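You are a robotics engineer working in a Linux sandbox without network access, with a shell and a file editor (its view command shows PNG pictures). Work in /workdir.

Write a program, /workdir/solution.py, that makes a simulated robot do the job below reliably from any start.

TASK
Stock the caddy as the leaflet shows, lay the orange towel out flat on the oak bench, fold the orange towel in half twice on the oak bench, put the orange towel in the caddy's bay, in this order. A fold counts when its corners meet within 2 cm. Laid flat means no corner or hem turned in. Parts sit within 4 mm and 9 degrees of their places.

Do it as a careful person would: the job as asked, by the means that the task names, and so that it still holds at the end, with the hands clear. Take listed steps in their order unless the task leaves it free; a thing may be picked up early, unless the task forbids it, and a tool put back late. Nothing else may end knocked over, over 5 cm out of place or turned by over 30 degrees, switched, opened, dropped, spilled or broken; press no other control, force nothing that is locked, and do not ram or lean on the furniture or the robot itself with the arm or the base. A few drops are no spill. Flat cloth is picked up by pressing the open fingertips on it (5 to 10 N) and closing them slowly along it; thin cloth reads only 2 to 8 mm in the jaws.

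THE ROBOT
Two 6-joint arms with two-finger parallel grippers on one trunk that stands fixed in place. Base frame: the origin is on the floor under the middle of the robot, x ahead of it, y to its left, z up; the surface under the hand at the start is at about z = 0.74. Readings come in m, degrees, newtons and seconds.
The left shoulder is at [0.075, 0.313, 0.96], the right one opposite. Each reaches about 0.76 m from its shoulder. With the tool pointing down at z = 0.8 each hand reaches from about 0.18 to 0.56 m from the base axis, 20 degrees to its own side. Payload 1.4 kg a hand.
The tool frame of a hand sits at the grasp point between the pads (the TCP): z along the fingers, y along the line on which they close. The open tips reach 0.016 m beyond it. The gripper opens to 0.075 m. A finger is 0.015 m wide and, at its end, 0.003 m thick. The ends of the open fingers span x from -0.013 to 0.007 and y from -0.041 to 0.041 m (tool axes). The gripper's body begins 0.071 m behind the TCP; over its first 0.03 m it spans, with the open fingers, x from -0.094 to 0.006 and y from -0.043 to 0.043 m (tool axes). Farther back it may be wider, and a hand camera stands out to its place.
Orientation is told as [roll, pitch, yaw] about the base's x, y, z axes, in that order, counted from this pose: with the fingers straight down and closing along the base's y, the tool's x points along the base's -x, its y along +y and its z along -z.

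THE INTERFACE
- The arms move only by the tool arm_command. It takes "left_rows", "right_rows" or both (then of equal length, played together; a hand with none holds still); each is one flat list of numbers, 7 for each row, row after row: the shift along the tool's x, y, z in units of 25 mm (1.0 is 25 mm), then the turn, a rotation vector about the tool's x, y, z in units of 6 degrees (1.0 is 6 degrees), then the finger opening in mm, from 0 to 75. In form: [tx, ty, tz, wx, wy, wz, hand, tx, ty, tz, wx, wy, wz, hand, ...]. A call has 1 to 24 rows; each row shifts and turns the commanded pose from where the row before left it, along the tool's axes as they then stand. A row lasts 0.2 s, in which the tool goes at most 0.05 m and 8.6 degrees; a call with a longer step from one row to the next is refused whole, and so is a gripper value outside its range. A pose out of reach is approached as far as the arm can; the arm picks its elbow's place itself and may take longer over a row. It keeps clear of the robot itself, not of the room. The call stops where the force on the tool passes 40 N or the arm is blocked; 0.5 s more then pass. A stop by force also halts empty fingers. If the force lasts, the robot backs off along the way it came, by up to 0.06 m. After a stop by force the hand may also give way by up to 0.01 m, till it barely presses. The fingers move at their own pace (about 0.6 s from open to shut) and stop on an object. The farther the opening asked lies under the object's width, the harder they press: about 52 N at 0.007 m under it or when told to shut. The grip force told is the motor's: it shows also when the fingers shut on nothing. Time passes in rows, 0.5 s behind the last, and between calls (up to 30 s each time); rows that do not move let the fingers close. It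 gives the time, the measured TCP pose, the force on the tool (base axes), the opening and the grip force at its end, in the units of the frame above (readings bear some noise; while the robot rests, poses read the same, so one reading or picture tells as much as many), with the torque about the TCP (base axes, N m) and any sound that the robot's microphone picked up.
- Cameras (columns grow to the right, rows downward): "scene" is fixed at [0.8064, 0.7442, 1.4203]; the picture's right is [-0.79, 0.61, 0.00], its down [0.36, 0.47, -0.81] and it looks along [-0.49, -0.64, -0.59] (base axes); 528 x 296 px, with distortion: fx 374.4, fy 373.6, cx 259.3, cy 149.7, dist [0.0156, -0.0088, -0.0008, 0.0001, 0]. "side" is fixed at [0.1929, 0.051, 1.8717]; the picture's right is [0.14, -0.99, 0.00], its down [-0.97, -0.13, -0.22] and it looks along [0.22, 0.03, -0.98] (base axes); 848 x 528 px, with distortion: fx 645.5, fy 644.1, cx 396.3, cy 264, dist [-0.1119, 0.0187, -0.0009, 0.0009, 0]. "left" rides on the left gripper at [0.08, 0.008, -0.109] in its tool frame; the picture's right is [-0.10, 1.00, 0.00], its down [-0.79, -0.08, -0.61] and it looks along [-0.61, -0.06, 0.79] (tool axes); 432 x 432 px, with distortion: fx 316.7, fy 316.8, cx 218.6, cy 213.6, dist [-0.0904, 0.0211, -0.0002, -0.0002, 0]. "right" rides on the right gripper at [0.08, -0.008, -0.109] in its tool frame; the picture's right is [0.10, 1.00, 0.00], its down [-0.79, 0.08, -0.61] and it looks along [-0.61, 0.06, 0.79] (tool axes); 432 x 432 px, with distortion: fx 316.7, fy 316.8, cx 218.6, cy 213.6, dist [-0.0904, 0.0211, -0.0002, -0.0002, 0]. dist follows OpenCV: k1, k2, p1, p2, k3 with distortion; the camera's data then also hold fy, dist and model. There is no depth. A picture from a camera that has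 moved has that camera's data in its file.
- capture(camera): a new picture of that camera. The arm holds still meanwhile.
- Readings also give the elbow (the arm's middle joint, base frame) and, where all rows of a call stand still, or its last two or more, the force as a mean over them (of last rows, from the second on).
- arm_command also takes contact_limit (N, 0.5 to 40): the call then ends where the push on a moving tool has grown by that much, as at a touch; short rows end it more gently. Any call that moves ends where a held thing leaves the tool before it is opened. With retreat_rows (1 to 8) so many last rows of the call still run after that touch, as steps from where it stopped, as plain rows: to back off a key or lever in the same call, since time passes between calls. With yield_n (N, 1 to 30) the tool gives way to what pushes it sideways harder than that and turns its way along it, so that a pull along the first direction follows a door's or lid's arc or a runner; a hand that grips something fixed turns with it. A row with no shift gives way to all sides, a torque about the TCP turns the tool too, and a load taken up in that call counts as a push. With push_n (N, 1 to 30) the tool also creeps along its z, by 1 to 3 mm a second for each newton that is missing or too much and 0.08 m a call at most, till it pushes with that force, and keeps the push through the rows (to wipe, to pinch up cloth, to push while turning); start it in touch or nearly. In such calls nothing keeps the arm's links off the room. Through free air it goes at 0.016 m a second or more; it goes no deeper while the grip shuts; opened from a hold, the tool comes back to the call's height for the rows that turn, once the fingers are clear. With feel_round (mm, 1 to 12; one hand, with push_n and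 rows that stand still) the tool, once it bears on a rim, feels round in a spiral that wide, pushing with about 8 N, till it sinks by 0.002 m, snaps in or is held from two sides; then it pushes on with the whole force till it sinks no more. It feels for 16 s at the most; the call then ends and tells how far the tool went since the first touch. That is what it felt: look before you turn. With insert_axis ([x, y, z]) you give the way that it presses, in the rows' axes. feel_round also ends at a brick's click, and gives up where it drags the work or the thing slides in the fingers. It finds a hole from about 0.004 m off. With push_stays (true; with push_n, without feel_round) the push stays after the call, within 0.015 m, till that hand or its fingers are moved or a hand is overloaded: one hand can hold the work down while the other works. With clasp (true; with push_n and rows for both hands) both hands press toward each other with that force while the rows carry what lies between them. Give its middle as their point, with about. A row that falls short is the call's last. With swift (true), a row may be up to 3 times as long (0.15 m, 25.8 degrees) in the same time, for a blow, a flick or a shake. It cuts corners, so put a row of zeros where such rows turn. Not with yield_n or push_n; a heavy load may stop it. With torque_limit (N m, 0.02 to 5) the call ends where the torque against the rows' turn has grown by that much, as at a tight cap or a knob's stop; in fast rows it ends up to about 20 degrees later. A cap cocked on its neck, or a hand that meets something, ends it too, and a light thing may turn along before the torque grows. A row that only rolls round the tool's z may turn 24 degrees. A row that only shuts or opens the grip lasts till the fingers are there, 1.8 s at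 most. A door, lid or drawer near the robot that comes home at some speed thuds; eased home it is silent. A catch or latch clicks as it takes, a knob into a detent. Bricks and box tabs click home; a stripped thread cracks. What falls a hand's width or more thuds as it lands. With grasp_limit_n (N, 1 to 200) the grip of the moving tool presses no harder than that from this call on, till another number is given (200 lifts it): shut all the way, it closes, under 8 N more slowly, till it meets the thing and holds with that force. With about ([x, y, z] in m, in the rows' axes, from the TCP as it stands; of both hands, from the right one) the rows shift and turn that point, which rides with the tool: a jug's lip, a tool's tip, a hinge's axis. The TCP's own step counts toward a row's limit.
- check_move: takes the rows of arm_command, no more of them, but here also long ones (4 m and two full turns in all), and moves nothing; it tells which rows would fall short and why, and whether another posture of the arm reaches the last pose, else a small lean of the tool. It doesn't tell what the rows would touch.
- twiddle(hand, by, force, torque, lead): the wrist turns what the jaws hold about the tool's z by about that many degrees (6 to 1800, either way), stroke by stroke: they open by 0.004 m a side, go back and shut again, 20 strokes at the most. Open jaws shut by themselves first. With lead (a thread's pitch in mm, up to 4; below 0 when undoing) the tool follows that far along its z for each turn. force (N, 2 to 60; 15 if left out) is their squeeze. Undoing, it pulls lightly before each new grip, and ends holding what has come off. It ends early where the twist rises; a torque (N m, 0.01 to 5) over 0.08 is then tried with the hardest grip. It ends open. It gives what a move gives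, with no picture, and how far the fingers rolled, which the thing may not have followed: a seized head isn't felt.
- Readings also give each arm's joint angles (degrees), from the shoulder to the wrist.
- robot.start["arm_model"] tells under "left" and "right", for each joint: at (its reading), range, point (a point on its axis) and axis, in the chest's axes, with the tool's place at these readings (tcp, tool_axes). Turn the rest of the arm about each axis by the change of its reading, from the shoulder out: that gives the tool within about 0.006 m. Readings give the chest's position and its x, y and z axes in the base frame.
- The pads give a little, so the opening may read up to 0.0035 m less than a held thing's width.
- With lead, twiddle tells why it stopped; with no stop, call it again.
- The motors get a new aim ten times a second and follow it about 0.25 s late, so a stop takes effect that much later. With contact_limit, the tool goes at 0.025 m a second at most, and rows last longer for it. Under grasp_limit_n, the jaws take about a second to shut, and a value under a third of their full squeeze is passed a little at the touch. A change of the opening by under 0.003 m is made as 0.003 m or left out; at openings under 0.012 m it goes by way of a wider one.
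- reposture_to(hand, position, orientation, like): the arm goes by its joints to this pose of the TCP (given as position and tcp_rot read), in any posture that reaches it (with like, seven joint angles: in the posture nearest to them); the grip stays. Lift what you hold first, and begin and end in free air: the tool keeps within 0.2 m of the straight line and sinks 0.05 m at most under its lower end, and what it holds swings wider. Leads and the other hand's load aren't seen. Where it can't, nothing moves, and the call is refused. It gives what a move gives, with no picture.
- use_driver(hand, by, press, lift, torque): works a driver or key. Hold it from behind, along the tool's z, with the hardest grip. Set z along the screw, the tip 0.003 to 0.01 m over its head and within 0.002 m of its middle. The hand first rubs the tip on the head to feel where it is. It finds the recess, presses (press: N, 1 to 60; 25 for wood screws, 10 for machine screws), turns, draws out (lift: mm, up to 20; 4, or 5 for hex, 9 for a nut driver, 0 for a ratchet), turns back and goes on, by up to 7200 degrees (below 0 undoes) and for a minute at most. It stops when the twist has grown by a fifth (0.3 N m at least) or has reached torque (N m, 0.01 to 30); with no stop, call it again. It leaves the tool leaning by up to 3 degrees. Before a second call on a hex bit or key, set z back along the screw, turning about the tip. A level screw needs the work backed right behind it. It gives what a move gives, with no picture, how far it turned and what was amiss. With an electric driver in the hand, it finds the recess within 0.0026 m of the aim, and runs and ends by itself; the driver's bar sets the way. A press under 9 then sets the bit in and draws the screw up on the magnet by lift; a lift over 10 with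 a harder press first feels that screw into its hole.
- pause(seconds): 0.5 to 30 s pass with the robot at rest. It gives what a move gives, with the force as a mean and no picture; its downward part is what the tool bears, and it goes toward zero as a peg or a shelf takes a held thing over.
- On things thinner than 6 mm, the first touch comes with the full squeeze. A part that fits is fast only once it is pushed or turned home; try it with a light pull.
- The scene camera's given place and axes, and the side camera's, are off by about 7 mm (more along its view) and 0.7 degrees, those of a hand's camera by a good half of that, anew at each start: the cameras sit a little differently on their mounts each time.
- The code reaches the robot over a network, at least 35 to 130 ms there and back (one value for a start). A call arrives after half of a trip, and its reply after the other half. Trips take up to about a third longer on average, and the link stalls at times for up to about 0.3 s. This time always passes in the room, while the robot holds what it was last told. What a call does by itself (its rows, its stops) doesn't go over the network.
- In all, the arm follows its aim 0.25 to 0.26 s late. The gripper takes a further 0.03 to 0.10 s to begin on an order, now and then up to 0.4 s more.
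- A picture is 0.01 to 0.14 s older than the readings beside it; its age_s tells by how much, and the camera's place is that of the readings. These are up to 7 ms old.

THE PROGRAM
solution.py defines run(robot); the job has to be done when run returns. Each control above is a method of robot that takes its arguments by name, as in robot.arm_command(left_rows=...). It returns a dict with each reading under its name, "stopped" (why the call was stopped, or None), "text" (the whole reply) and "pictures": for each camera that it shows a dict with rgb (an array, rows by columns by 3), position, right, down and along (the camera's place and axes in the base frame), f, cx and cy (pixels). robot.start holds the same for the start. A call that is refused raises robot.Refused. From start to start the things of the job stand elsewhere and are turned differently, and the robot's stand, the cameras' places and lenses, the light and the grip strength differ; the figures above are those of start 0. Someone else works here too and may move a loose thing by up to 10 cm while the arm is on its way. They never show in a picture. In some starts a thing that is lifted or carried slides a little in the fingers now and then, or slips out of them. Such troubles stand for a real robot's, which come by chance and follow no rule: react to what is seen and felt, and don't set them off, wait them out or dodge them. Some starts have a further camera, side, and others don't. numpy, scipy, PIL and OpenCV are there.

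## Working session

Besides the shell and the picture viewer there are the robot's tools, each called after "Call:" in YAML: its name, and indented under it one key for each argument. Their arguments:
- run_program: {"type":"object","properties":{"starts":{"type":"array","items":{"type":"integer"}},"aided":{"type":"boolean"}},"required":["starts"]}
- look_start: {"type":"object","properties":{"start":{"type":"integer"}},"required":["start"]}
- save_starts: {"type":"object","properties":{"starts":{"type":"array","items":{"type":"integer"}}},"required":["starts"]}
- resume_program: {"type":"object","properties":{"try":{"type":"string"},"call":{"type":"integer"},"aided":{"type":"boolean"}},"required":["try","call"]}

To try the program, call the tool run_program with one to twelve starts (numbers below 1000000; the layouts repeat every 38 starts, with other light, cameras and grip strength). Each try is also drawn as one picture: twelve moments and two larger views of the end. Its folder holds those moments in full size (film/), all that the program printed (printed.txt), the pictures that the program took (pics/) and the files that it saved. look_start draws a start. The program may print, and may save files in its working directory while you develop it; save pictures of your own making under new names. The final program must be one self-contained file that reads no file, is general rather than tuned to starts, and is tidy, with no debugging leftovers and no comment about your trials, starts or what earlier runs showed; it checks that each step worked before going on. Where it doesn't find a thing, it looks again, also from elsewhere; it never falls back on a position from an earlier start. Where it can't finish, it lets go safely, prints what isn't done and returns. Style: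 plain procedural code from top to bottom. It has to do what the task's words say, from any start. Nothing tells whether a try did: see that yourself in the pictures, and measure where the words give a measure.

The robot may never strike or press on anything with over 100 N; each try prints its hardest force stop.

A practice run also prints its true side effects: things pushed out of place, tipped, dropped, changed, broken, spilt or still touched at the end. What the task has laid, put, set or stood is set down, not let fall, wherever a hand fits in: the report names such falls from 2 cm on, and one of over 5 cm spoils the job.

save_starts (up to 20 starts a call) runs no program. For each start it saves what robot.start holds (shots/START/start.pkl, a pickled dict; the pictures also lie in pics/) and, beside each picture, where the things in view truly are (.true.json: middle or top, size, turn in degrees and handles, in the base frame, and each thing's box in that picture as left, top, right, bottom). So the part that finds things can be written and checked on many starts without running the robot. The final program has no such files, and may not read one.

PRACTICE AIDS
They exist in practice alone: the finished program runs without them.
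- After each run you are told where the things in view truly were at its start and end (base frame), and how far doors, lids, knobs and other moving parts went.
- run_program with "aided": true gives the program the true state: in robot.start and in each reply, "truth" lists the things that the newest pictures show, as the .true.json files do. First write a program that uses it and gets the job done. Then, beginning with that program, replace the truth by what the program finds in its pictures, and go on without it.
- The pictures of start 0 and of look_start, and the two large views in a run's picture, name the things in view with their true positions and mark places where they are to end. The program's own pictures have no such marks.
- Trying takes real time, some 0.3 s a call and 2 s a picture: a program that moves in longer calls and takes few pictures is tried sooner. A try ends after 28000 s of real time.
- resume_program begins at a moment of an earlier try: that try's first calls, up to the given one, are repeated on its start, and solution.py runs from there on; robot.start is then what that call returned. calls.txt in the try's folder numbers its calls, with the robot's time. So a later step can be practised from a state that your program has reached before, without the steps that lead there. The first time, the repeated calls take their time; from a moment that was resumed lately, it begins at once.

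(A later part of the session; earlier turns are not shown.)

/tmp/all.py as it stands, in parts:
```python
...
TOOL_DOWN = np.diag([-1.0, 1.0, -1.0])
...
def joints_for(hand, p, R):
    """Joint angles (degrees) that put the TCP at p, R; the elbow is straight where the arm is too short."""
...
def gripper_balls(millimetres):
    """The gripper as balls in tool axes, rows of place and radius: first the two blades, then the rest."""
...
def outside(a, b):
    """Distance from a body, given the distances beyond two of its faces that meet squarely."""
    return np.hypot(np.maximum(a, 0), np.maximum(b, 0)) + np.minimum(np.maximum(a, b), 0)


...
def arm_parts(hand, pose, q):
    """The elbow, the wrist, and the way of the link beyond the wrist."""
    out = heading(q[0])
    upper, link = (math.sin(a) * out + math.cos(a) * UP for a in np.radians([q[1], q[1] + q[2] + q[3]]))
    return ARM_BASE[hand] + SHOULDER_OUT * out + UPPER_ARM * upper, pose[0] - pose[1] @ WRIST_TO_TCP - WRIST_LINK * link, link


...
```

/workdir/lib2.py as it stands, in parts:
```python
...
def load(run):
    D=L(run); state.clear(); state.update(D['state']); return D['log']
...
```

View /workdir/v/a.png

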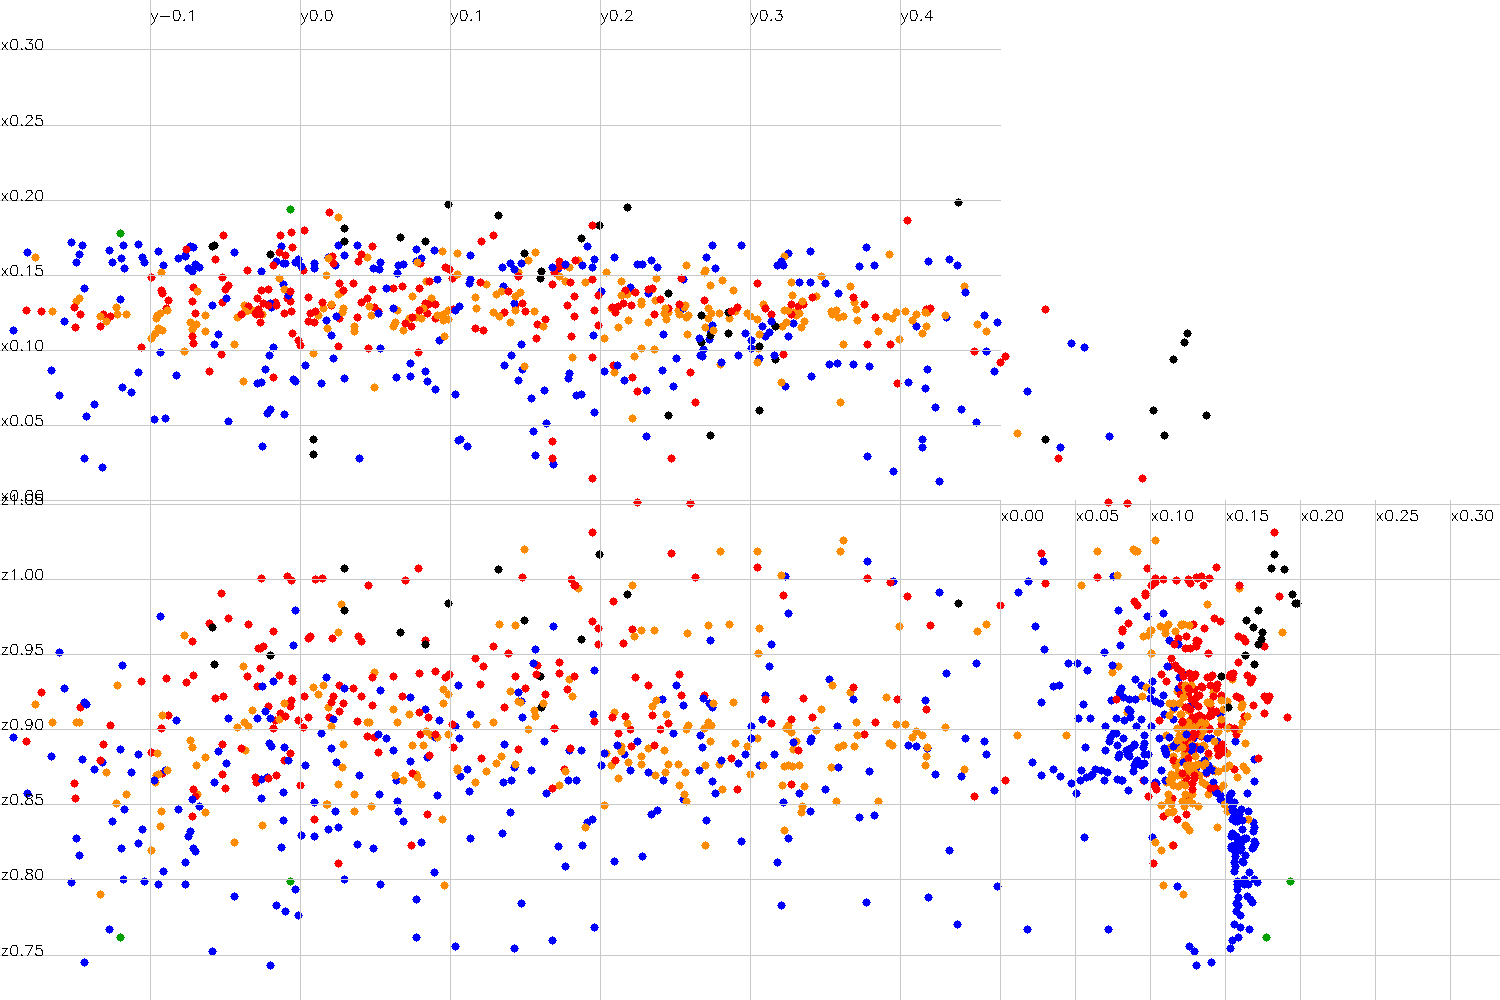

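```bash
cd /workdir && cat > t77.py <<'E'
from lib2 import *
import pickle
from scipy.optimize import least_squares
B,F=pickle.load(open('/tmp/body.pkl','rb'))
P=np.array([b[1][0] for b in B]); R=np.array([b[1][1] for b in B]); G=np.array([b[2] for b in B]); H=[b[0] for b in B]
# rail's direction in tool axes: for each pose the rail is a line along y at (X0,Z0); print where it lies
def box(c,h): return c+np.array([[a,b,d] for a in(-1,1) for b in(-1,1) for d in(-1,1)])*h
def seg_dist(own,X0,Z0,P=P,R=R):
    W=P[:,None]+np.einsum('nij,kj->nki',R,own); return outside(W[...,0]-X0,W[...,2]-Z0)
blades,rest=gripper_balls(60)
for X0,Z0 in((0.125,0.87),(0.14,0.85),(0.14,0.93),(0.12,1.0)):
    own=np.vstack([blades,rest]); d=(seg_dist(own[:,:3],X0,Z0)-own[:,3]).min(1); print(X0,Z0,np.percentile(d*1000,[2,10,25,50,75,90,98]).round())
Y=np.array([Rotation.from_matrix(r@TOOL_DOWN.T).as_euler('ZXY',degrees=True) for r in R])
for sel,name in(((np.abs(Y[:,0])<25),'fwd'),((np.abs(np.abs(Y[:,0])-90)<15),'side'),((np.abs(np.abs(Y[:,0])-135)<15),'135')):
    print(name)
    idx=np.nonzero(sel&(np.abs(Y[:,1])<1))[0]
    for i in idx[np.lexsort((-Y[idx,2],P[idx,2]))][:45]:
        q=joints_for(H[i],P[i],R[i]); e,w,l=arm_parts(H[i],(P[i],R[i]),q)
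        print(H[i][0],B[i][3],int(G[i]),P[i].round(3),'yaw %4.0f tilt %3.0f'%(Y[i,0],-Y[i,2]),'cam',(P[i]+R[i]@[0.08,0,-0.109])[::2].round(3),'rack',min([(P[i]+R[i]@[-0.044,s*0.1,-0.1])[::2].round(3).tolist() for s in(-1,1)]),'wrist',w[::2].round(3))
E
python t77.py
```

```text
0.125 0.87 [-26.  -8.  16.  29.  39.  43.  48.]
0.14 0.85 [-16.   0.   7.  21.  28.  32.  50.]
0.14 0.93 [-74. -49. -13.   7.  20.  27.  30.]
0.12 1.0 [-75. -42.  -4.  26.  40.  47.  50.]
fwd
r 2 10 [ 0.179 -0.231  0.757] yaw  -12 tilt  -8 cam [0.117 0.877] rack [0.214, 0.849] wrist [0.255 0.988]
r 0 60 [ 0.183 -0.302  0.757] yaw  -21 tilt  -8 cam [0.123 0.876] rack [0.199, 0.85] wrist [0.253 0.989]
r 2 10 [0.182 0.132 0.757] yaw   14 tilt  -5 cam [0.113 0.872] rack [0.208, 0.853] wrist [0.239 0.993]
r 2 60 [ 0.202 -0.379  0.757] yaw    0 tilt   1 cam [0.119 0.864] rack [0.243, 0.858] wrist [0.24  0.998]
r 1 10 [ 0.176 -0.418  0.757] yaw    3 tilt   2 cam [0.092 0.863] rack [0.211, 0.859] wrist [0.211 0.999]
l 0 60 [0.26  0.112 0.757] yaw  -11 tilt   5 cam [0.172 0.859] rack [0.275, 0.86] wrist [0.284 1.   ]
r 0 60 [ 0.268 -0.341  0.757] yaw    4 tilt   7 cam [0.175 0.855] rack [0.292, 0.862] wrist [0.282 1.001]
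l 0 60 [0.201 0.416 0.757] yaw  -22 tilt   8 cam [0.114 0.854] rack [0.192, 0.862] wrist [0.216 1.001]
r 2 10 [ 0.274 -0.317  0.757] yaw  -18 tilt   9 cam [0.184 0.853] rack [0.27, 0.862] wrist [0.281 1.001]
l 2 60 [0.274 0.108 0.757] yaw   19 tilt  11 cam [0.18  0.849] rack [0.264, 0.864] wrist [0.279 1.002]
r 0 60 [0.287 0.134 0.757] yaw    7 tilt  13 cam [0.185 0.845] rack [0.294, 0.864] wrist [0.288 1.002]
l 1 10 [0.288 0.409 0.757] yaw   15 tilt  15 cam [0.186 0.841] rack [0.277, 0.865] wrist [0.27 1.  ]
l 0 60 [0.287 0.155 0.757] yaw  -17 tilt  16 cam [0.185 0.84 ] rack [0.272, 0.865] wrist [0.268 1.   ]
r 1 10 [0.299 0.015 0.757] yaw    6 tilt  20 cam [0.187 0.831] rack [0.294, 0.866] wrist [0.272 1.   ]
l 0 10 [ 0.306 -0.065  0.757] yaw    2 tilt  24 cam [0.188 0.823] rack [0.302, 0.866] wrist [0.269 0.999]
l 2 60 [0.312 0.029 0.757] yaw   12 tilt  34 cam [0.187 0.803] rack [0.273, 0.865] wrist [0.246 0.991]
r 2 10 [ 0.319 -0.428  0.757] yaw  -19 tilt  37 cam [0.196 0.796] rack [0.264, 0.863] wrist [0.219 0.976]
r 1 60 [ 0.316 -0.135  0.757] yaw    5 tilt  37 cam [0.187 0.795] rack [0.282, 0.863] wrist [0.221 0.979]
r 2 10 [ 0.316 -0.422  0.757] yaw    6 tilt  42 cam [0.184 0.784] rack [0.272, 0.861] wrist [0.204 0.971]
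r 2 10 [0.3   0.119 0.757] yaw   -9 tilt  51 cam [0.166 0.763] rack [0.235, 0.854] wrist [0.194 0.968]
l 1 60 [0.283 0.074 0.757] yaw  -20 tilt  55 cam [0.156 0.753] rack [0.195, 0.85] wrist [0.148 0.936]
l 2 60 [ 0.176 -0.003  0.77 ] yaw  -17 tilt -11 cam [0.121 0.892] rack [0.206, 0.86] wrist [0.253 0.998]
l 0 10 [ 0.169 -0.092  0.77 ] yaw   -6 tilt -11 cam [0.111 0.892] rack [0.22, 0.86] wrist [0.245 0.999]
l 1 10 [0.179 0.386 0.77 ] yaw   18 tilt  -8 cam [0.118 0.889] rack [0.204, 0.863] wrist [0.252 1.002]
l 1 60 [0.189 0.227 0.77 ] yaw  -23 tilt  -4 cam [0.123 0.885] rack [0.197, 0.866] wrist [0.246 1.006]
l 1 60 [0.181 0.369 0.77 ] yaw   16 tilt  -3 cam [0.111 0.884] rack [0.202, 0.867] wrist [0.237 1.007]
l 0 60 [0.176 0.182 0.77 ] yaw   10 tilt  -2 cam [0.102 0.882] rack [0.206, 0.868] wrist [0.228 1.008]
r 2 10 [0.195 0.062 0.77 ] yaw   23 tilt  -1 cam [0.124 0.881] rack [0.199, 0.869] wrist [0.24  1.009]
r 0 10 [ 0.188 -0.181  0.77 ] yaw   18 tilt   2 cam [0.108 0.876] rack [0.195, 0.872] wrist [0.222 1.012]
l 1 60 [0.2   0.054 0.77 ] yaw   24 tilt   6 cam [0.118 0.871] rack [0.19, 0.874] wrist [0.224 1.014]
l 0 10 [0.215 0.294 0.77 ] yaw   -6 tilt   6 cam [0.125 0.87 ] rack [0.238, 0.874] wrist [0.234 1.014]
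l 1 10 [0.2   0.017 0.77 ] yaw   19 tilt  10 cam [0.107 0.863] rack [0.192, 0.876] wrist [0.212 1.015]
l 1 10 [0.278 0.095 0.77 ] yaw   -8 tilt  14 cam [0.176 0.857] rack [0.284, 0.878] wrist [0.271 1.015]
l 0 10 [ 0.295 -0.008  0.77 ] yaw  -13 tilt  19 cam [0.187 0.847] rack [0.282, 0.879] wrist [0.272 1.013]
l 1 60 [0.3   0.392 0.77 ] yaw    4 tilt  20 cam [0.188 0.845] rack [0.3, 0.879] wrist [0.261 1.011]
r 2 60 [0.308 0.082 0.77 ] yaw   -9 tilt  24 cam [0.192 0.837] rack [0.293, 0.879] wrist [0.276 1.013]
l 2 60 [0.299 0.094 0.77 ] yaw  -16 tilt  25 cam [0.185 0.835] rack [0.269, 0.879] wrist [0.249 1.008]
l 2 60 [0.306 0.269 0.77 ] yaw   22 tilt  32 cam [0.19 0.82] rack [0.254, 0.878] wrist [0.227 1.001]
l 1 60 [ 0.315 -0.129  0.77 ] yaw   -9 tilt  37 cam [0.187 0.81 ] rack [0.275, 0.877] wrist [0.24  0.998]
l 1 60 [0.319 0.424 0.77 ] yaw    2 tilt  40 cam [0.187 0.801] rack [0.285, 0.875] wrist [0.208 0.985]
r 2 60 [ 0.302 -0.013  0.77 ] yaw   14 tilt  54 cam [0.171 0.768] rack [0.224, 0.864] wrist [0.172 0.957]
l 2 60 [0.17  0.406 0.785] yaw   25 tilt -10 cam [0.116 0.906] rack [0.184, 0.876] wrist [0.246 1.014]
r 0 10 [ 0.173 -0.228  0.785] yaw    9 tilt -10 cam [0.114 0.906] rack [0.217, 0.876] wrist [0.255 1.014]
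l 2 60 [0.162 0.426 0.785] yaw    6 tilt -10 cam [0.102 0.906] rack [0.211, 0.876] wrist [0.242 1.015]
l 1 10 [0.179 0.058 0.785] yaw  -15 tilt  -6 cam [0.113 0.902] rack [0.204, 0.88] wrist [0.241 1.02 ]
side
r 1 10 [ 0.223 -0.268  0.757] yaw  -76 tilt -11 cam [0.208 0.879] rack [0.142, 0.847] wrist [0.248 0.986]
l 2 60 [0.222 0.293 0.757] yaw   79 tilt  -9 cam [0.21  0.877] rack [0.136, 0.849] wrist [0.241 0.988]
r 2 10 [ 0.242 -0.073  0.757] yaw   98 tilt  -4 cam [0.251 0.872] rack [0.136, 0.854] wrist [0.237 0.994]
r 0 10 [ 0.225 -0.267  0.757] yaw   82 tilt  -3 cam [0.215 0.87 ] rack [0.133, 0.854] wrist [0.235 0.994]
r 0 10 [ 0.224 -0.27   0.757] yaw  -84 tilt  -3 cam [0.216 0.869] rack [0.129, 0.855] wrist [0.23  0.995]
l 0 10 [0.225 0.241 0.757] yaw   83 tilt   0 cam [0.216 0.866] rack [0.131, 0.857] wrist [0.23  0.997]
l 0 10 [0.238 0.063 0.757] yaw  -99 tilt   2 cam [0.252 0.864] rack [0.133, 0.858] wrist [0.231 0.998]
l 2 10 [0.225 0.428 0.757] yaw  -77 tilt   3 cam [0.206 0.862] rack [0.136, 0.859] wrist [0.234 0.999]
l 0 60 [0.226 0.134 0.757] yaw  -90 tilt   5 cam [0.227 0.858] rack [0.126, 0.861] wrist [0.222 1.   ]
l 0 10 [0.227 0.339 0.757] yaw  -86 tilt   8 cam [0.22  0.854] rack [0.129, 0.862] wrist [0.229 1.002]
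l 0 10 [0.232 0.299 0.757] yaw  -97 tilt   8 cam [0.243 0.853] rack [0.129, 0.862] wrist [0.23  1.002]
l 1 10 [ 0.235 -0.127  0.757] yaw  -98 tilt  11 cam [0.249 0.849] rack [0.133, 0.864] wrist [0.229 1.002]
r 2 60 [ 0.23  -0.223  0.757] yaw   89 tilt  14 cam [0.229 0.843] rack [0.13, 0.865] wrist [0.223 1.003]
r 2 10 [ 0.236 -0.141  0.757] yaw   96 tilt  15 cam [0.246 0.842] rack [0.135, 0.865] wrist [0.228 1.002]
l 2 60 [0.229 0.221 0.757] yaw  -96 tilt  25 cam [0.24  0.822] rack [0.13, 0.866] wrist [0.226 1.   ]
r 2 60 [ 0.232 -0.291  0.757] yaw  -80 tilt  25 cam [0.212 0.822] rack [0.133, 0.866] wrist [0.229 1.   ]
l 0 10 [ 0.236 -0.008  0.757] yaw -102 tilt  26 cam [0.262 0.819] rack [0.139, 0.866] wrist [0.23  0.995]
r 0 10 [ 0.232 -0.079  0.757] yaw  101 tilt  33 cam [0.256 0.804] rack [0.136, 0.864] wrist [0.223 0.99 ]
r 1 60 [ 0.228 -0.286  0.757] yaw   89 tilt  35 cam [0.225 0.801] rack [0.128, 0.864] wrist [0.239 0.992]
r 0 60 [0.228 0.023 0.757] yaw   86 tilt  37 cam [0.22  0.795] rack [0.127, 0.863] wrist [0.202 0.977]
l 2 10 [0.226 0.181 0.757] yaw  -96 tilt  44 cam [0.241 0.779] rack [0.131, 0.859] wrist [0.23  0.981]
r 2 60 [ 0.232 -0.37   0.757] yaw  -97 tilt  44 cam [0.248 0.779] rack [0.137, 0.859] wrist [0.256 0.979]
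l 0 10 [ 0.227 -0.112  0.757] yaw  -88 tilt  46 cam [0.222 0.776] rack [0.126, 0.858] wrist [0.201 0.959]
r 2 60 [ 0.23  -0.357  0.757] yaw  -91 tilt  49 cam [0.232 0.769] rack [0.131, 0.856] wrist [0.25  0.971]
l 0 10 [0.226 0.203 0.757] yaw  -92 tilt  53 cam [0.231 0.76 ] rack [0.128, 0.853] wrist [0.238 0.966]
r 0 10 [ 0.231 -0.31   0.77 ] yaw   93 tilt  -6 cam [0.235 0.887] rack [0.128, 0.865] wrist [0.229 1.005]
l 0 10 [0.227 0.422 0.77 ] yaw  -76 tilt   8 cam [0.204 0.868] rack [0.137, 0.875] wrist [0.235 1.015]
r 0 10 [ 0.226 -0.307  0.77 ] yaw   87 tilt  10 cam [0.221 0.864] rack [0.127, 0.876] wrist [0.226 1.015]
r 1 10 [0.226 0.066 0.77 ] yaw   90 tilt  12 cam [0.225 0.86 ] rack [0.126, 0.877] wrist [0.22  1.014]
l 1 60 [ 0.23  -0.087  0.77 ] yaw  -79 tilt  19 cam [0.208 0.847] rack [0.134, 0.879] wrist [0.218 1.012]
l 1 10 [ 0.226 -0.029  0.77 ] yaw  -89 tilt  26 cam [0.224 0.832] rack [0.126, 0.879] wrist [0.211 1.006]
l 1 10 [0.23  0.248 0.77 ] yaw  -83 tilt  30 cam [0.214 0.824] rack [0.129, 0.879] wrist [0.217 1.009]
l 2 10 [0.226 0.018 0.77 ] yaw  -86 tilt  31 cam [0.218 0.823] rack [0.125, 0.878] wrist [0.204 1.001]
r 1 10 [ 0.23  -0.212  0.785] yaw   91 tilt  -9 cam [0.232 0.905] rack [0.128, 0.877] wrist [0.234 1.016]
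r 0 60 [ 0.223 -0.082  0.785] yaw   75 tilt  -8 cam [0.207 0.904] rack [0.141, 0.878] wrist [0.245 1.017]
r 0 60 [ 0.223 -0.092  0.785] yaw   79 tilt  -7 cam [0.21  0.902] rack [0.135, 0.879] wrist [0.239 1.019]
r 2 60 [ 0.239 -0.304  0.785] yaw   96 tilt  -4 cam [0.246 0.9  ] rack [0.134, 0.881] wrist [0.234 1.021]
l 1 10 [0.232 0.229 0.785] yaw   95 tilt  -0 cam [0.239 0.894] rack [0.128, 0.885] wrist [0.228 1.025]
r 0 60 [ 0.226 -0.408  0.785] yaw  -86 tilt   5 cam [0.22  0.886] rack [0.129, 0.889] wrist [0.224 1.028]
r 0 60 [ 0.225 -0.274  0.785] yaw  -85 tilt   9 cam [0.217 0.881] rack [0.128, 0.89] wrist [0.226 1.03 ]
r 2 10 [ 0.23  -0.094  0.785] yaw   90 tilt   9 cam [0.23 0.88] rack [0.13, 0.891] wrist [0.224 1.03 ]
r 0 60 [0.228 0.116 0.785] yaw   92 tilt  15 cam [0.232 0.87 ] rack [0.127, 0.893] wrist [0.222 1.029]
r 0 60 [ 0.229 -0.291  0.785] yaw   82 tilt  24 cam [0.213 0.852] rack [0.13, 0.894] wrist [0.225 1.029]
l 0 10 [0.231 0.359 0.785] yaw  -78 tilt  26 cam [0.206 0.847] rack [0.132, 0.894] wrist [0.233 1.027]
r 0 10 [ 0.23  -0.318  0.785] yaw   82 tilt  27 cam [0.213 0.846] rack [0.13, 0.894] wrist [0.231 1.027]
135
l 1 60 [ 0.274 -0.038  0.757] yaw -127 tilt -12 cam [0.308 0.88 ] rack [0.156, 0.846] wrist [0.23  0.985]
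l 2 60 [0.268 0.296 0.757] yaw  125 tilt  -7 cam [0.306 0.875] rack [0.154, 0.85] wrist [0.227 0.99 ]
r 2 60 [0.274 0.128 0.757] yaw  129 tilt  -7 cam [0.315 0.875] rack [0.161, 0.851] wrist [0.235 0.99 ]
r 1 10 [ 0.238 -0.437  0.757] yaw -124 tilt  -6 cam [0.276 0.874] rack [0.125, 0.852] wrist [0.205 0.992]
l 0 10 [ 0.274 -0.055  0.757] yaw -137 tilt  -4 cam [0.327 0.871] rack [0.169, 0.854] wrist [0.235 0.994]
l 1 10 [ 0.278 -0.117  0.757] yaw -146 tilt  -4 cam [0.338 0.871] rack [0.18, 0.854] wrist [0.233 0.994]
l 1 10 [0.268 0.1   0.757] yaw -149 tilt   7 cam [0.347 0.856] rack [0.19, 0.861] wrist [0.248 1.001]
r 2 10 [0.269 0.082 0.757] yaw  141 tilt   9 cam [0.343 0.852] rack [0.184, 0.863] wrist [0.254 1.002]
l 0 60 [0.252 0.213 0.757] yaw -122 tilt  18 cam [0.309 0.836] rack [0.161, 0.866] wrist [0.261 1.003]
r 2 60 [0.259 0.062 0.757] yaw  140 tilt  19 cam [0.344 0.834] rack [0.187, 0.866] wrist [0.266 1.002]
l 1 60 [ 0.238 -0.076  0.757] yaw -137 tilt  35 cam [0.331 0.801] rack [0.185, 0.864] wrist [0.276 0.992]
l 2 60 [ 0.281 -0.048  0.77 ] yaw -150 tilt -12 cam [0.329 0.893] rack [0.175, 0.859] wrist [0.215 0.998]
l 2 10 [ 0.278 -0.025  0.77 ] yaw -138 tilt -12 cam [0.319 0.893] rack [0.164, 0.859] wrist [0.223 0.997]
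l 2 60 [ 0.26  -0.009  0.77 ] yaw -122 tilt  -2 cam [0.3   0.881] rack [0.15, 0.869] wrist [0.235 1.009]
l 1 60 [0.26  0.358 0.77 ] yaw  122 tilt   4 cam [0.307 0.873] rack [0.156, 0.873] wrist [0.244 1.013]
r 1 10 [0.266 0.106 0.77 ] yaw  134 tilt   7 cam [0.331 0.868] rack [0.173, 0.875] wrist [0.249 1.014]
l 2 60 [ 0.227 -0.05   0.77 ] yaw -143 tilt  34 cam [0.329 0.816] rack [0.182, 0.878] wrist [0.27  1.007]
r 0 10 [ 0.279 -0.229  0.785] yaw  135 tilt  -9 cam [0.323 0.905] rack [0.167, 0.877] wrist [0.229 1.016]
l 2 10 [0.27  0.188 0.785] yaw -144 tilt   3 cam [0.339 0.89 ] rack [0.179, 0.887] wrist [0.242 1.027]
r 1 60 [ 0.27  -0.058  0.785] yaw  140 tilt   4 cam [0.337 0.888] rack [0.178, 0.888] wrist [0.246 1.028]
l 1 10 [0.264 0.018 0.785] yaw -132 tilt   9 cam [0.328 0.881] rack [0.171, 0.891] wrist [0.25 1.03]
l 0 60 [ 0.246 -0.041  0.785] yaw -123 tilt  19 cam [0.307 0.863] rack [0.157, 0.894] wrist [0.247 1.03 ]
r 2 60 [ 0.246 -0.201  0.785] yaw  132 tilt  20 cam [0.321 0.86 ] rack [0.167, 0.894] wrist [0.264 1.03 ]
l 2 60 [0.239 0.063 0.785] yaw -146 tilt  20 cam [0.333 0.859] rack [0.178, 0.894] wrist [0.255 1.03 ]
l 0 60 [0.232 0.015 0.785] yaw -130 tilt  29 cam [0.312 0.841] rack [0.163, 0.894] wrist [0.255 1.025]
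l 2 10 [0.209 0.016 0.785] yaw -141 tilt  42 cam [0.311 0.812] rack [0.172, 0.889] wrist [0.272 1.012]
l 0 10 [ 0.217 -0.138  0.785] yaw -122 tilt  44 cam [0.288 0.807] rack [0.153, 0.887] wrist [0.247 1.001]
r 1 60 [0.204 0.108 0.785] yaw  146 tilt  46 cam [0.316 0.804] rack [0.183, 0.886] wrist [0.276 1.007]
r 2 60 [0.217 0.116 0.785] yaw  128 tilt  47 cam [0.3 0.8] rack [0.165, 0.885] wrist [0.261 1.   ]
r 1 60 [0.203 0.103 0.785] yaw  144 tilt  49 cam [0.312 0.796] rack [0.183, 0.884] wrist [0.28  1.001]
r 1 10 [ 0.274 -0.389  0.81 ] yaw -127 tilt  -9 cam [0.311 0.93 ] rack [0.158, 0.902] wrist [0.232 1.041]
l 2 60 [0.274 0.139 0.81 ] yaw -137 tilt  -8 cam [0.32  0.929] rack [0.163, 0.903] wrist [0.225 1.042]
l 0 10 [ 0.278 -0.037  0.81 ] yaw -150 tilt  -8 cam [0.333 0.929] rack [0.178, 0.903] wrist [0.221 1.043]
r 0 10 [ 0.269 -0.171  0.81 ] yaw  137 tilt  -2 cam [0.325 0.921] rack [0.167, 0.909] wrist [0.233 1.049]
r 2 60 [ 0.27 -0.4   0.81] yaw -147 tilt  -1 cam [0.336 0.92 ] rack [0.177, 0.909] wrist [0.23 1.05]
l 0 60 [0.255 0.056 0.81 ] yaw -121 tilt  -0 cam [0.296 0.919] rack [0.146, 0.91] wrist [0.232 1.05 ]
l 2 10 [ 0.246 -0.007  0.81 ] yaw -133 tilt   2 cam [0.302 0.917] rack [0.145, 0.911] wrist [0.219 1.051]
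r 2 60 [0.241 0.058 0.81 ] yaw  142 tilt   8 cam [0.315 0.908] rack [0.155, 0.915] wrist [0.223 1.055]
r 0 60 [ 0.238 -0.134  0.81 ] yaw  122 tilt   8 cam [0.288 0.906] rack [0.138, 0.915] wrist [0.226 1.055]
l 0 60 [0.238 0.126 0.81 ] yaw -142 tilt   9 cam [0.313 0.906] rack [0.154, 0.915] wrist [0.224 1.055]
r 2 10 [0.222 0.085 0.81 ] yaw  148 tilt  21 cam [0.318 0.883] rack [0.164, 0.919] wrist [0.237 1.055]
r 0 60 [0.201 0.052 0.81 ] yaw  149 tilt  42 cam [0.315 0.837] rack [0.179, 0.914] wrist [0.271 1.037]
l 1 60 [ 0.199 -0.074  0.81 ] yaw -148 tilt  45 cam [0.312 0.83 ] rack [0.18, 0.912] wrist [0.274 1.032]
l 2 60 [ 0.198 -0.059  0.81 ] yaw -142 tilt  51 cam [0.305 0.817] rack [0.176, 0.907] wrist [0.277 1.023]
l 2 10 [0.197 0.022 0.81 ] yaw -145 tilt  55 cam [0.308 0.807] rack [0.186, 0.903] wrist [0.303 1.012]
```

```bash
cd /workdir && cat > t78.py <<'E'
from lib2 import *
import pickle
from scipy.optimize import least_squares
B,F=pickle.load(open('/tmp/body.pkl','rb'))
P=np.array([b[1][0] for b in B]); R=np.array([b[1][1] for b in B])
FP=P+[0.025,0,0]
s=np.linspace(0,1,5); U=np.array([[a,b,c] for a in s for b in s for c in s if sum(v in(0,1) for v in(a,b,c))>=2])
def boxp(v): return np.array([v[0],-v[2],v[3]])+U*np.array([v[1]-v[0],2*v[2],v[4]-v[3]])
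def parts(v,P):
    out=[]
    for b in (v[5:10],v[10:15],v[15:20]):
        W=P[:,None,::2]+np.einsum('nij,kj->nki',R[:,::2],boxp(b))
        out+=[outside(W[...,0]-X,W[...,1]-Z).min(1)-v[4] for X,Z in(v[:2],v[2:4])]
    return np.array(out)
def res(v): return np.concatenate([parts(v,P).min(0),np.minimum(parts(v,FP).min(0)-0.003,0),0.02*(v-v0)])
rng=np.random.default_rng(0); best=None
for k in range(8):
    v0=np.array([0.115,0.85,0.06,1.0,0.01, -0.094,0.006,0.1,-0.13,-0.07, 0.05,0.12,0.025,-0.15,-0.1, -0.09,0.006,0.04,-0.07,0.016])+rng.normal(0,0.012,20)*(k>0)
    r=least_squares(res,v0,loss='soft_l1',f_scale=0.003,max_nfev=40)
    d=parts(r.x,P); print(round(r.cost*1e3,2),r.x.round(3).tolist(),np.percentile(d.min(0)*1000,[2,10,50,90,98]).round(),np.bincount(d.argmin(0),minlength=6),flush=True)
E
time python t78.py
```

```text
9.59 [0.19, 0.876, 0.092, 1.009, -0.022, -0.087, 0.002, 0.056, -0.104, -0.042, -0.051, 0.094, 0.007, -0.116, -0.106, -0.022, 0.001, 0.043, -0.236, -0.002] [-29.  -6.   0.   9.  40.] [322   9 166  31 102   1]
8.26 [0.22, 0.933, 0.102, 1.067, -0.061, -0.094, 0.008, 0.065, -0.072, -0.054, 0.034, 0.101, 0.008, -0.123, -0.124, -0.021, 0.009, 0.044, -0.11, 0.01] [-23.  -5.   0.   8.  27.] [314   4 170  14 129   0]
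14.25 [0.207, 0.879, 0.137, 0.971, -0.04, -0.088, 0.004, 0.058, -0.111, -0.031, 0.02, 0.071, 0.024, -0.193, -0.081, -0.02, 0.001, 0.041, -0.148, 0.013] [-33.  -9.   1.  17.  30.] [292  14 178  54  89   4]
8.19 [0.227, 0.936, 0.104, 1.235, -0.066, -0.092, 0.006, 0.064, -0.054, -0.066, -0.03, 0.099, 0.009, -0.123, -0.123, -0.036, 0.009, 0.043, -0.092, -0.0] [-24.  -5.   0.   7.  29.] [303   2 174  14 138   0]
8.24 [0.29, 1.001, 0.174, 1.133, -0.129, -0.093, 0.007, 0.064, -0.071, -0.055, -0.01, 0.1, 0.008, -0.124, -0.124, -0.02, 0.009, 0.043, -0.093, 0.01] [-23.  -5.   0.   8.  27.] [313   4 171  15 128   0]
9.2 [0.251, 0.944, 0.125, 1.168, -0.086, -0.09, 0.005, 0.06, -0.177, -0.043, -0.024, 0.099, 0.006, -0.119, -0.11, -0.025, 0.007, 0.041, -0.244, 0.005] [-26.  -5.   0.   8.  35.] [328   3 160   9 122   9]
9.35 [0.205, 0.899, 0.118, 0.973, -0.041, -0.09, 0.004, 0.061, -0.07, -0.044, -0.0, 0.095, 0.009, -0.123, -0.108, -0.025, 0.004, 0.042, -0.366, 0.006] [-30.  -5.   0.   8.  35.] [310   5 167  40 104   5]
9.01 [0.234, 0.924, 0.131, 1.055, -0.061, -0.085, -0.001, 0.053, -0.064, -0.053, -0.0, 0.091, 0.005, -0.113, -0.113, -0.026, -0.002, 0.04, -0.036, -0.01] [-27.  -4.  -0.   8.  43.] [311   8 172  24 116   0]
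real	1m34.426s
user	1m58.188s
sys	0m0.152s
```

```bash
cd /workdir && cat > t79.py <<'E'
from lib2 import *
import pickle
from scipy.optimize import least_squares
B,F=pickle.load(open('/tmp/body.pkl','rb'))
P=np.array([b[1][0] for b in B]); R=np.array([b[1][1] for b in B]); G=np.array([b[2] for b in B])
Y=np.array([Rotation.from_matrix(r@TOOL_DOWN.T).as_euler('ZXY',degrees=True) for r in R])
def own(v):
    xa,xb,y,z,cx,cz,fy,fx=v[4:12]
    a=[[x,s*y,z] for x in np.linspace(xa,xb,3) for s in(-1,1)]+[[x,s*y,z-0.06] for x in (xa,xb) for s in(-1,1)]
    a+=[[cx,0,cz],[cx,0,cz+v[12]],[cx/2,0,cz]]+[[x,s*fy,0.016] for x in(fx,xb) for s in(-1,1)]+[[x,s*(fy+y)/2,(z+0.016)/2] for x in((fx+xa)/2,xb) for s in(-1,1)]
    return np.array(a)
def dist(v,P):
    W=P[:,None,::2]+np.einsum('nij,kj->nki',R[:,::2],own(v))
    return np.minimum(outside(W[...,0]-v[0],W[...,1]-v[1]),outside(W[...,0]-v[2],W[...,1]-v[3]))
v0=np.array([0.16,0.872,0.04,1.0,-0.094,0.008,0.065,-0.06,0.1,-0.124,0.043,-0.015,0.01])
r=least_squares(lambda v:np.concatenate([dist(v,P).min(1),np.minimum(dist(v,P+[0.02,0,0]).min(1)-0.002,0),0.05*(v-v0)]),v0,loss='soft_l1',f_scale=0.003)
for v in(v0,r.x):
    d=dist(v,P); print(v.round(3).tolist(),np.percentile(d.min(1)*1000,[1,5,25,50,75,95,99]).round(),np.bincount(d.argmin(1)))
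    xs=np.arange(0.12,-0.08,-0.002); D=np.array([dist(v,P+[x,0,0]).min(1) for x in xs]); e=xs[np.argmax(D<0,0)]*np.any(D<0,0)-0.08*~np.any(D<0,0)
    print('x err',np.percentile(e*1000,[1,5,25,50,75,95,99]).round())
d=dist(r.x,P)
for i in np.argsort(-d.min(1))[:25]: print(B[i][0],G[i],P[i].round(3),Y[i].round(),(d[i].min()*1000).round(),d[i].argmin())
print()
for i in np.argsort(d.min(1))[:12]: print(B[i][0],G[i],P[i].round(3),Y[i].round(),(d[i].min()*1000).round(),d[i].argmin())
E
time python t79.py
```

```text
[0.16, 0.872, 0.04, 1.0, -0.094, 0.008, 0.065, -0.06, 0.1, -0.124, 0.043, -0.015, 0.01] [-31. -13.  -4.  -0.   3.  14.  58.] [ 46  45   3   2  74  70   7   9  18  23 136  41   0  10  17  24  29  20  19  21  17]
x err [-80. -24.  -4.  -0.   4.  27.  86.]
[0.166, 0.868, 0.047, 1.007, -0.09, 0.004, 0.059, -0.058, 0.098, -0.119, 0.033, -0.013, 0.0] [-31. -13.  -2.   0.   3.  15.  64.] [ 47  45   3   4  81  82   6   9  14  19 140  37   0   9  14  20  24  20  17  20  20]
x err [-80. -34.  -4.  -2.   2.  15.  43.]
right 10.0 [ 0.255 -0.336  0.97 ] [-36.   0. -52.] 82.0 10
right 10.0 [ 0.267 -0.284  0.9  ] [ 12.   0. -26.] 82.0 10
right 10.0 [ 0.282 -0.339  0.97 ] [ -3.   0. -54.] 80.0 10
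left 10.0 [0.157 0.288 0.97 ] [34.  0.  4.] 79.0 5
right 60.0 [ 0.273 -0.254  0.97 ] [ -6.   0. -52.] 72.0 10
right 60.0 [ 0.14 -0.37  0.97] [24.  0.  0.] 68.0 5
right 60.0 [ 0.259 -0.239  0.9  ] [ 23. -23. -23.] 68.0 5
left 60.0 [0.252 0.252 0.85 ] [ -8.   0. -22.] 55.0 11
left 10.0 [0.232 0.163 0.9  ] [-45.   0. -41.] 49.0 19
left 10.0 [0.224 0.269 0.9  ] [-32.   0. -35.] 48.0 15
left 10.0 [0.217 0.395 0.97 ] [ 25.   6. -35.] 37.0 10
left 60.0 [0.155 0.255 0.97 ] [-100.    0.    5.] 36.0 0
right 10.0 [ 0.214 -0.244  0.81 ] [13. -0. -3.] 28.0 5
right 60.0 [ 0.216 -0.253  0.9  ] [143.   0.  10.] 26.0 14
left 60.0 [0.201 0.254 0.9  ] [-44.   0. -44.] 25.0 15
left 10.0 [0.217 0.349 0.81 ] [20.  0. -2.] 24.0 5
right 60.0 [ 0.176 -0.305  0.9  ] [ 93.  12. -24.] 23.0 16
right 60.0 [ 0.196 -0.322  0.9  ] [ 49.   6. -37.] 22.0 16
right 60.0 [ 0.24 -0.31  0.81] [  2.   0. -20.] 21.0 11
left 60.0 [0.224 0.331 0.9  ] [ 41.   0. -55.] 19.0 11
right 10.0 [ 0.216 -0.181  0.85 ] [ 30.   0. -18.] 18.0 20
right 10.0 [ 0.182 -0.228  0.9  ] [ 97.   0. -46.] 17.0 16
right 10.0 [ 0.265 -0.052  0.757] [-52.   0. -19.] 17.0 10
right 10.0 [ 0.244 -0.385  0.757] [-53. -14. -18.] 17.0 11
left 60.0 [0.175 0.196 0.9  ] [-66.   0. -34.] 16.0 15

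left 10.0 [0.224 0.43  0.757] [-19. -13. -43.] -86.0 10
right 60.0 [ 0.165 -0.43   0.81 ] [-64.  16.  -2.] -48.0 19
right 10.0 [0.137 0.061 0.9  ] [ 28.  -8. -57.] -45.0 10
left 60.0 [0.26  0.009 0.757] [-28. -24. -55.] -44.0 10
left 60.0 [0.244 0.372 0.757] [-37.   0. -33.] -40.0 10
left 60.0 [0.218 0.428 0.77 ] [-36.  -9. -25.] -33.0 11
right 10.0 [0.246 0.004 0.77 ] [ 45.  32. -53.] -31.0 10
right 10.0 [ 0.238 -0.437  0.757] [-124.    0.    6.] -30.0 0
right 10.0 [0.274 0.129 0.77 ] [ 29.  23. -54.] -29.0 10
left 10.0 [0.254 0.352 0.785] [-41.   0. -47.] -28.0 10
right 60.0 [ 0.27  -0.057  0.77 ] [-35. -30. -58.] -28.0 10
left 60.0 [0.283 0.074 0.757] [-20.   0. -55.] -28.0 10
real	0m2.429s
user	0m3.947s
sys	0m0.060s
```

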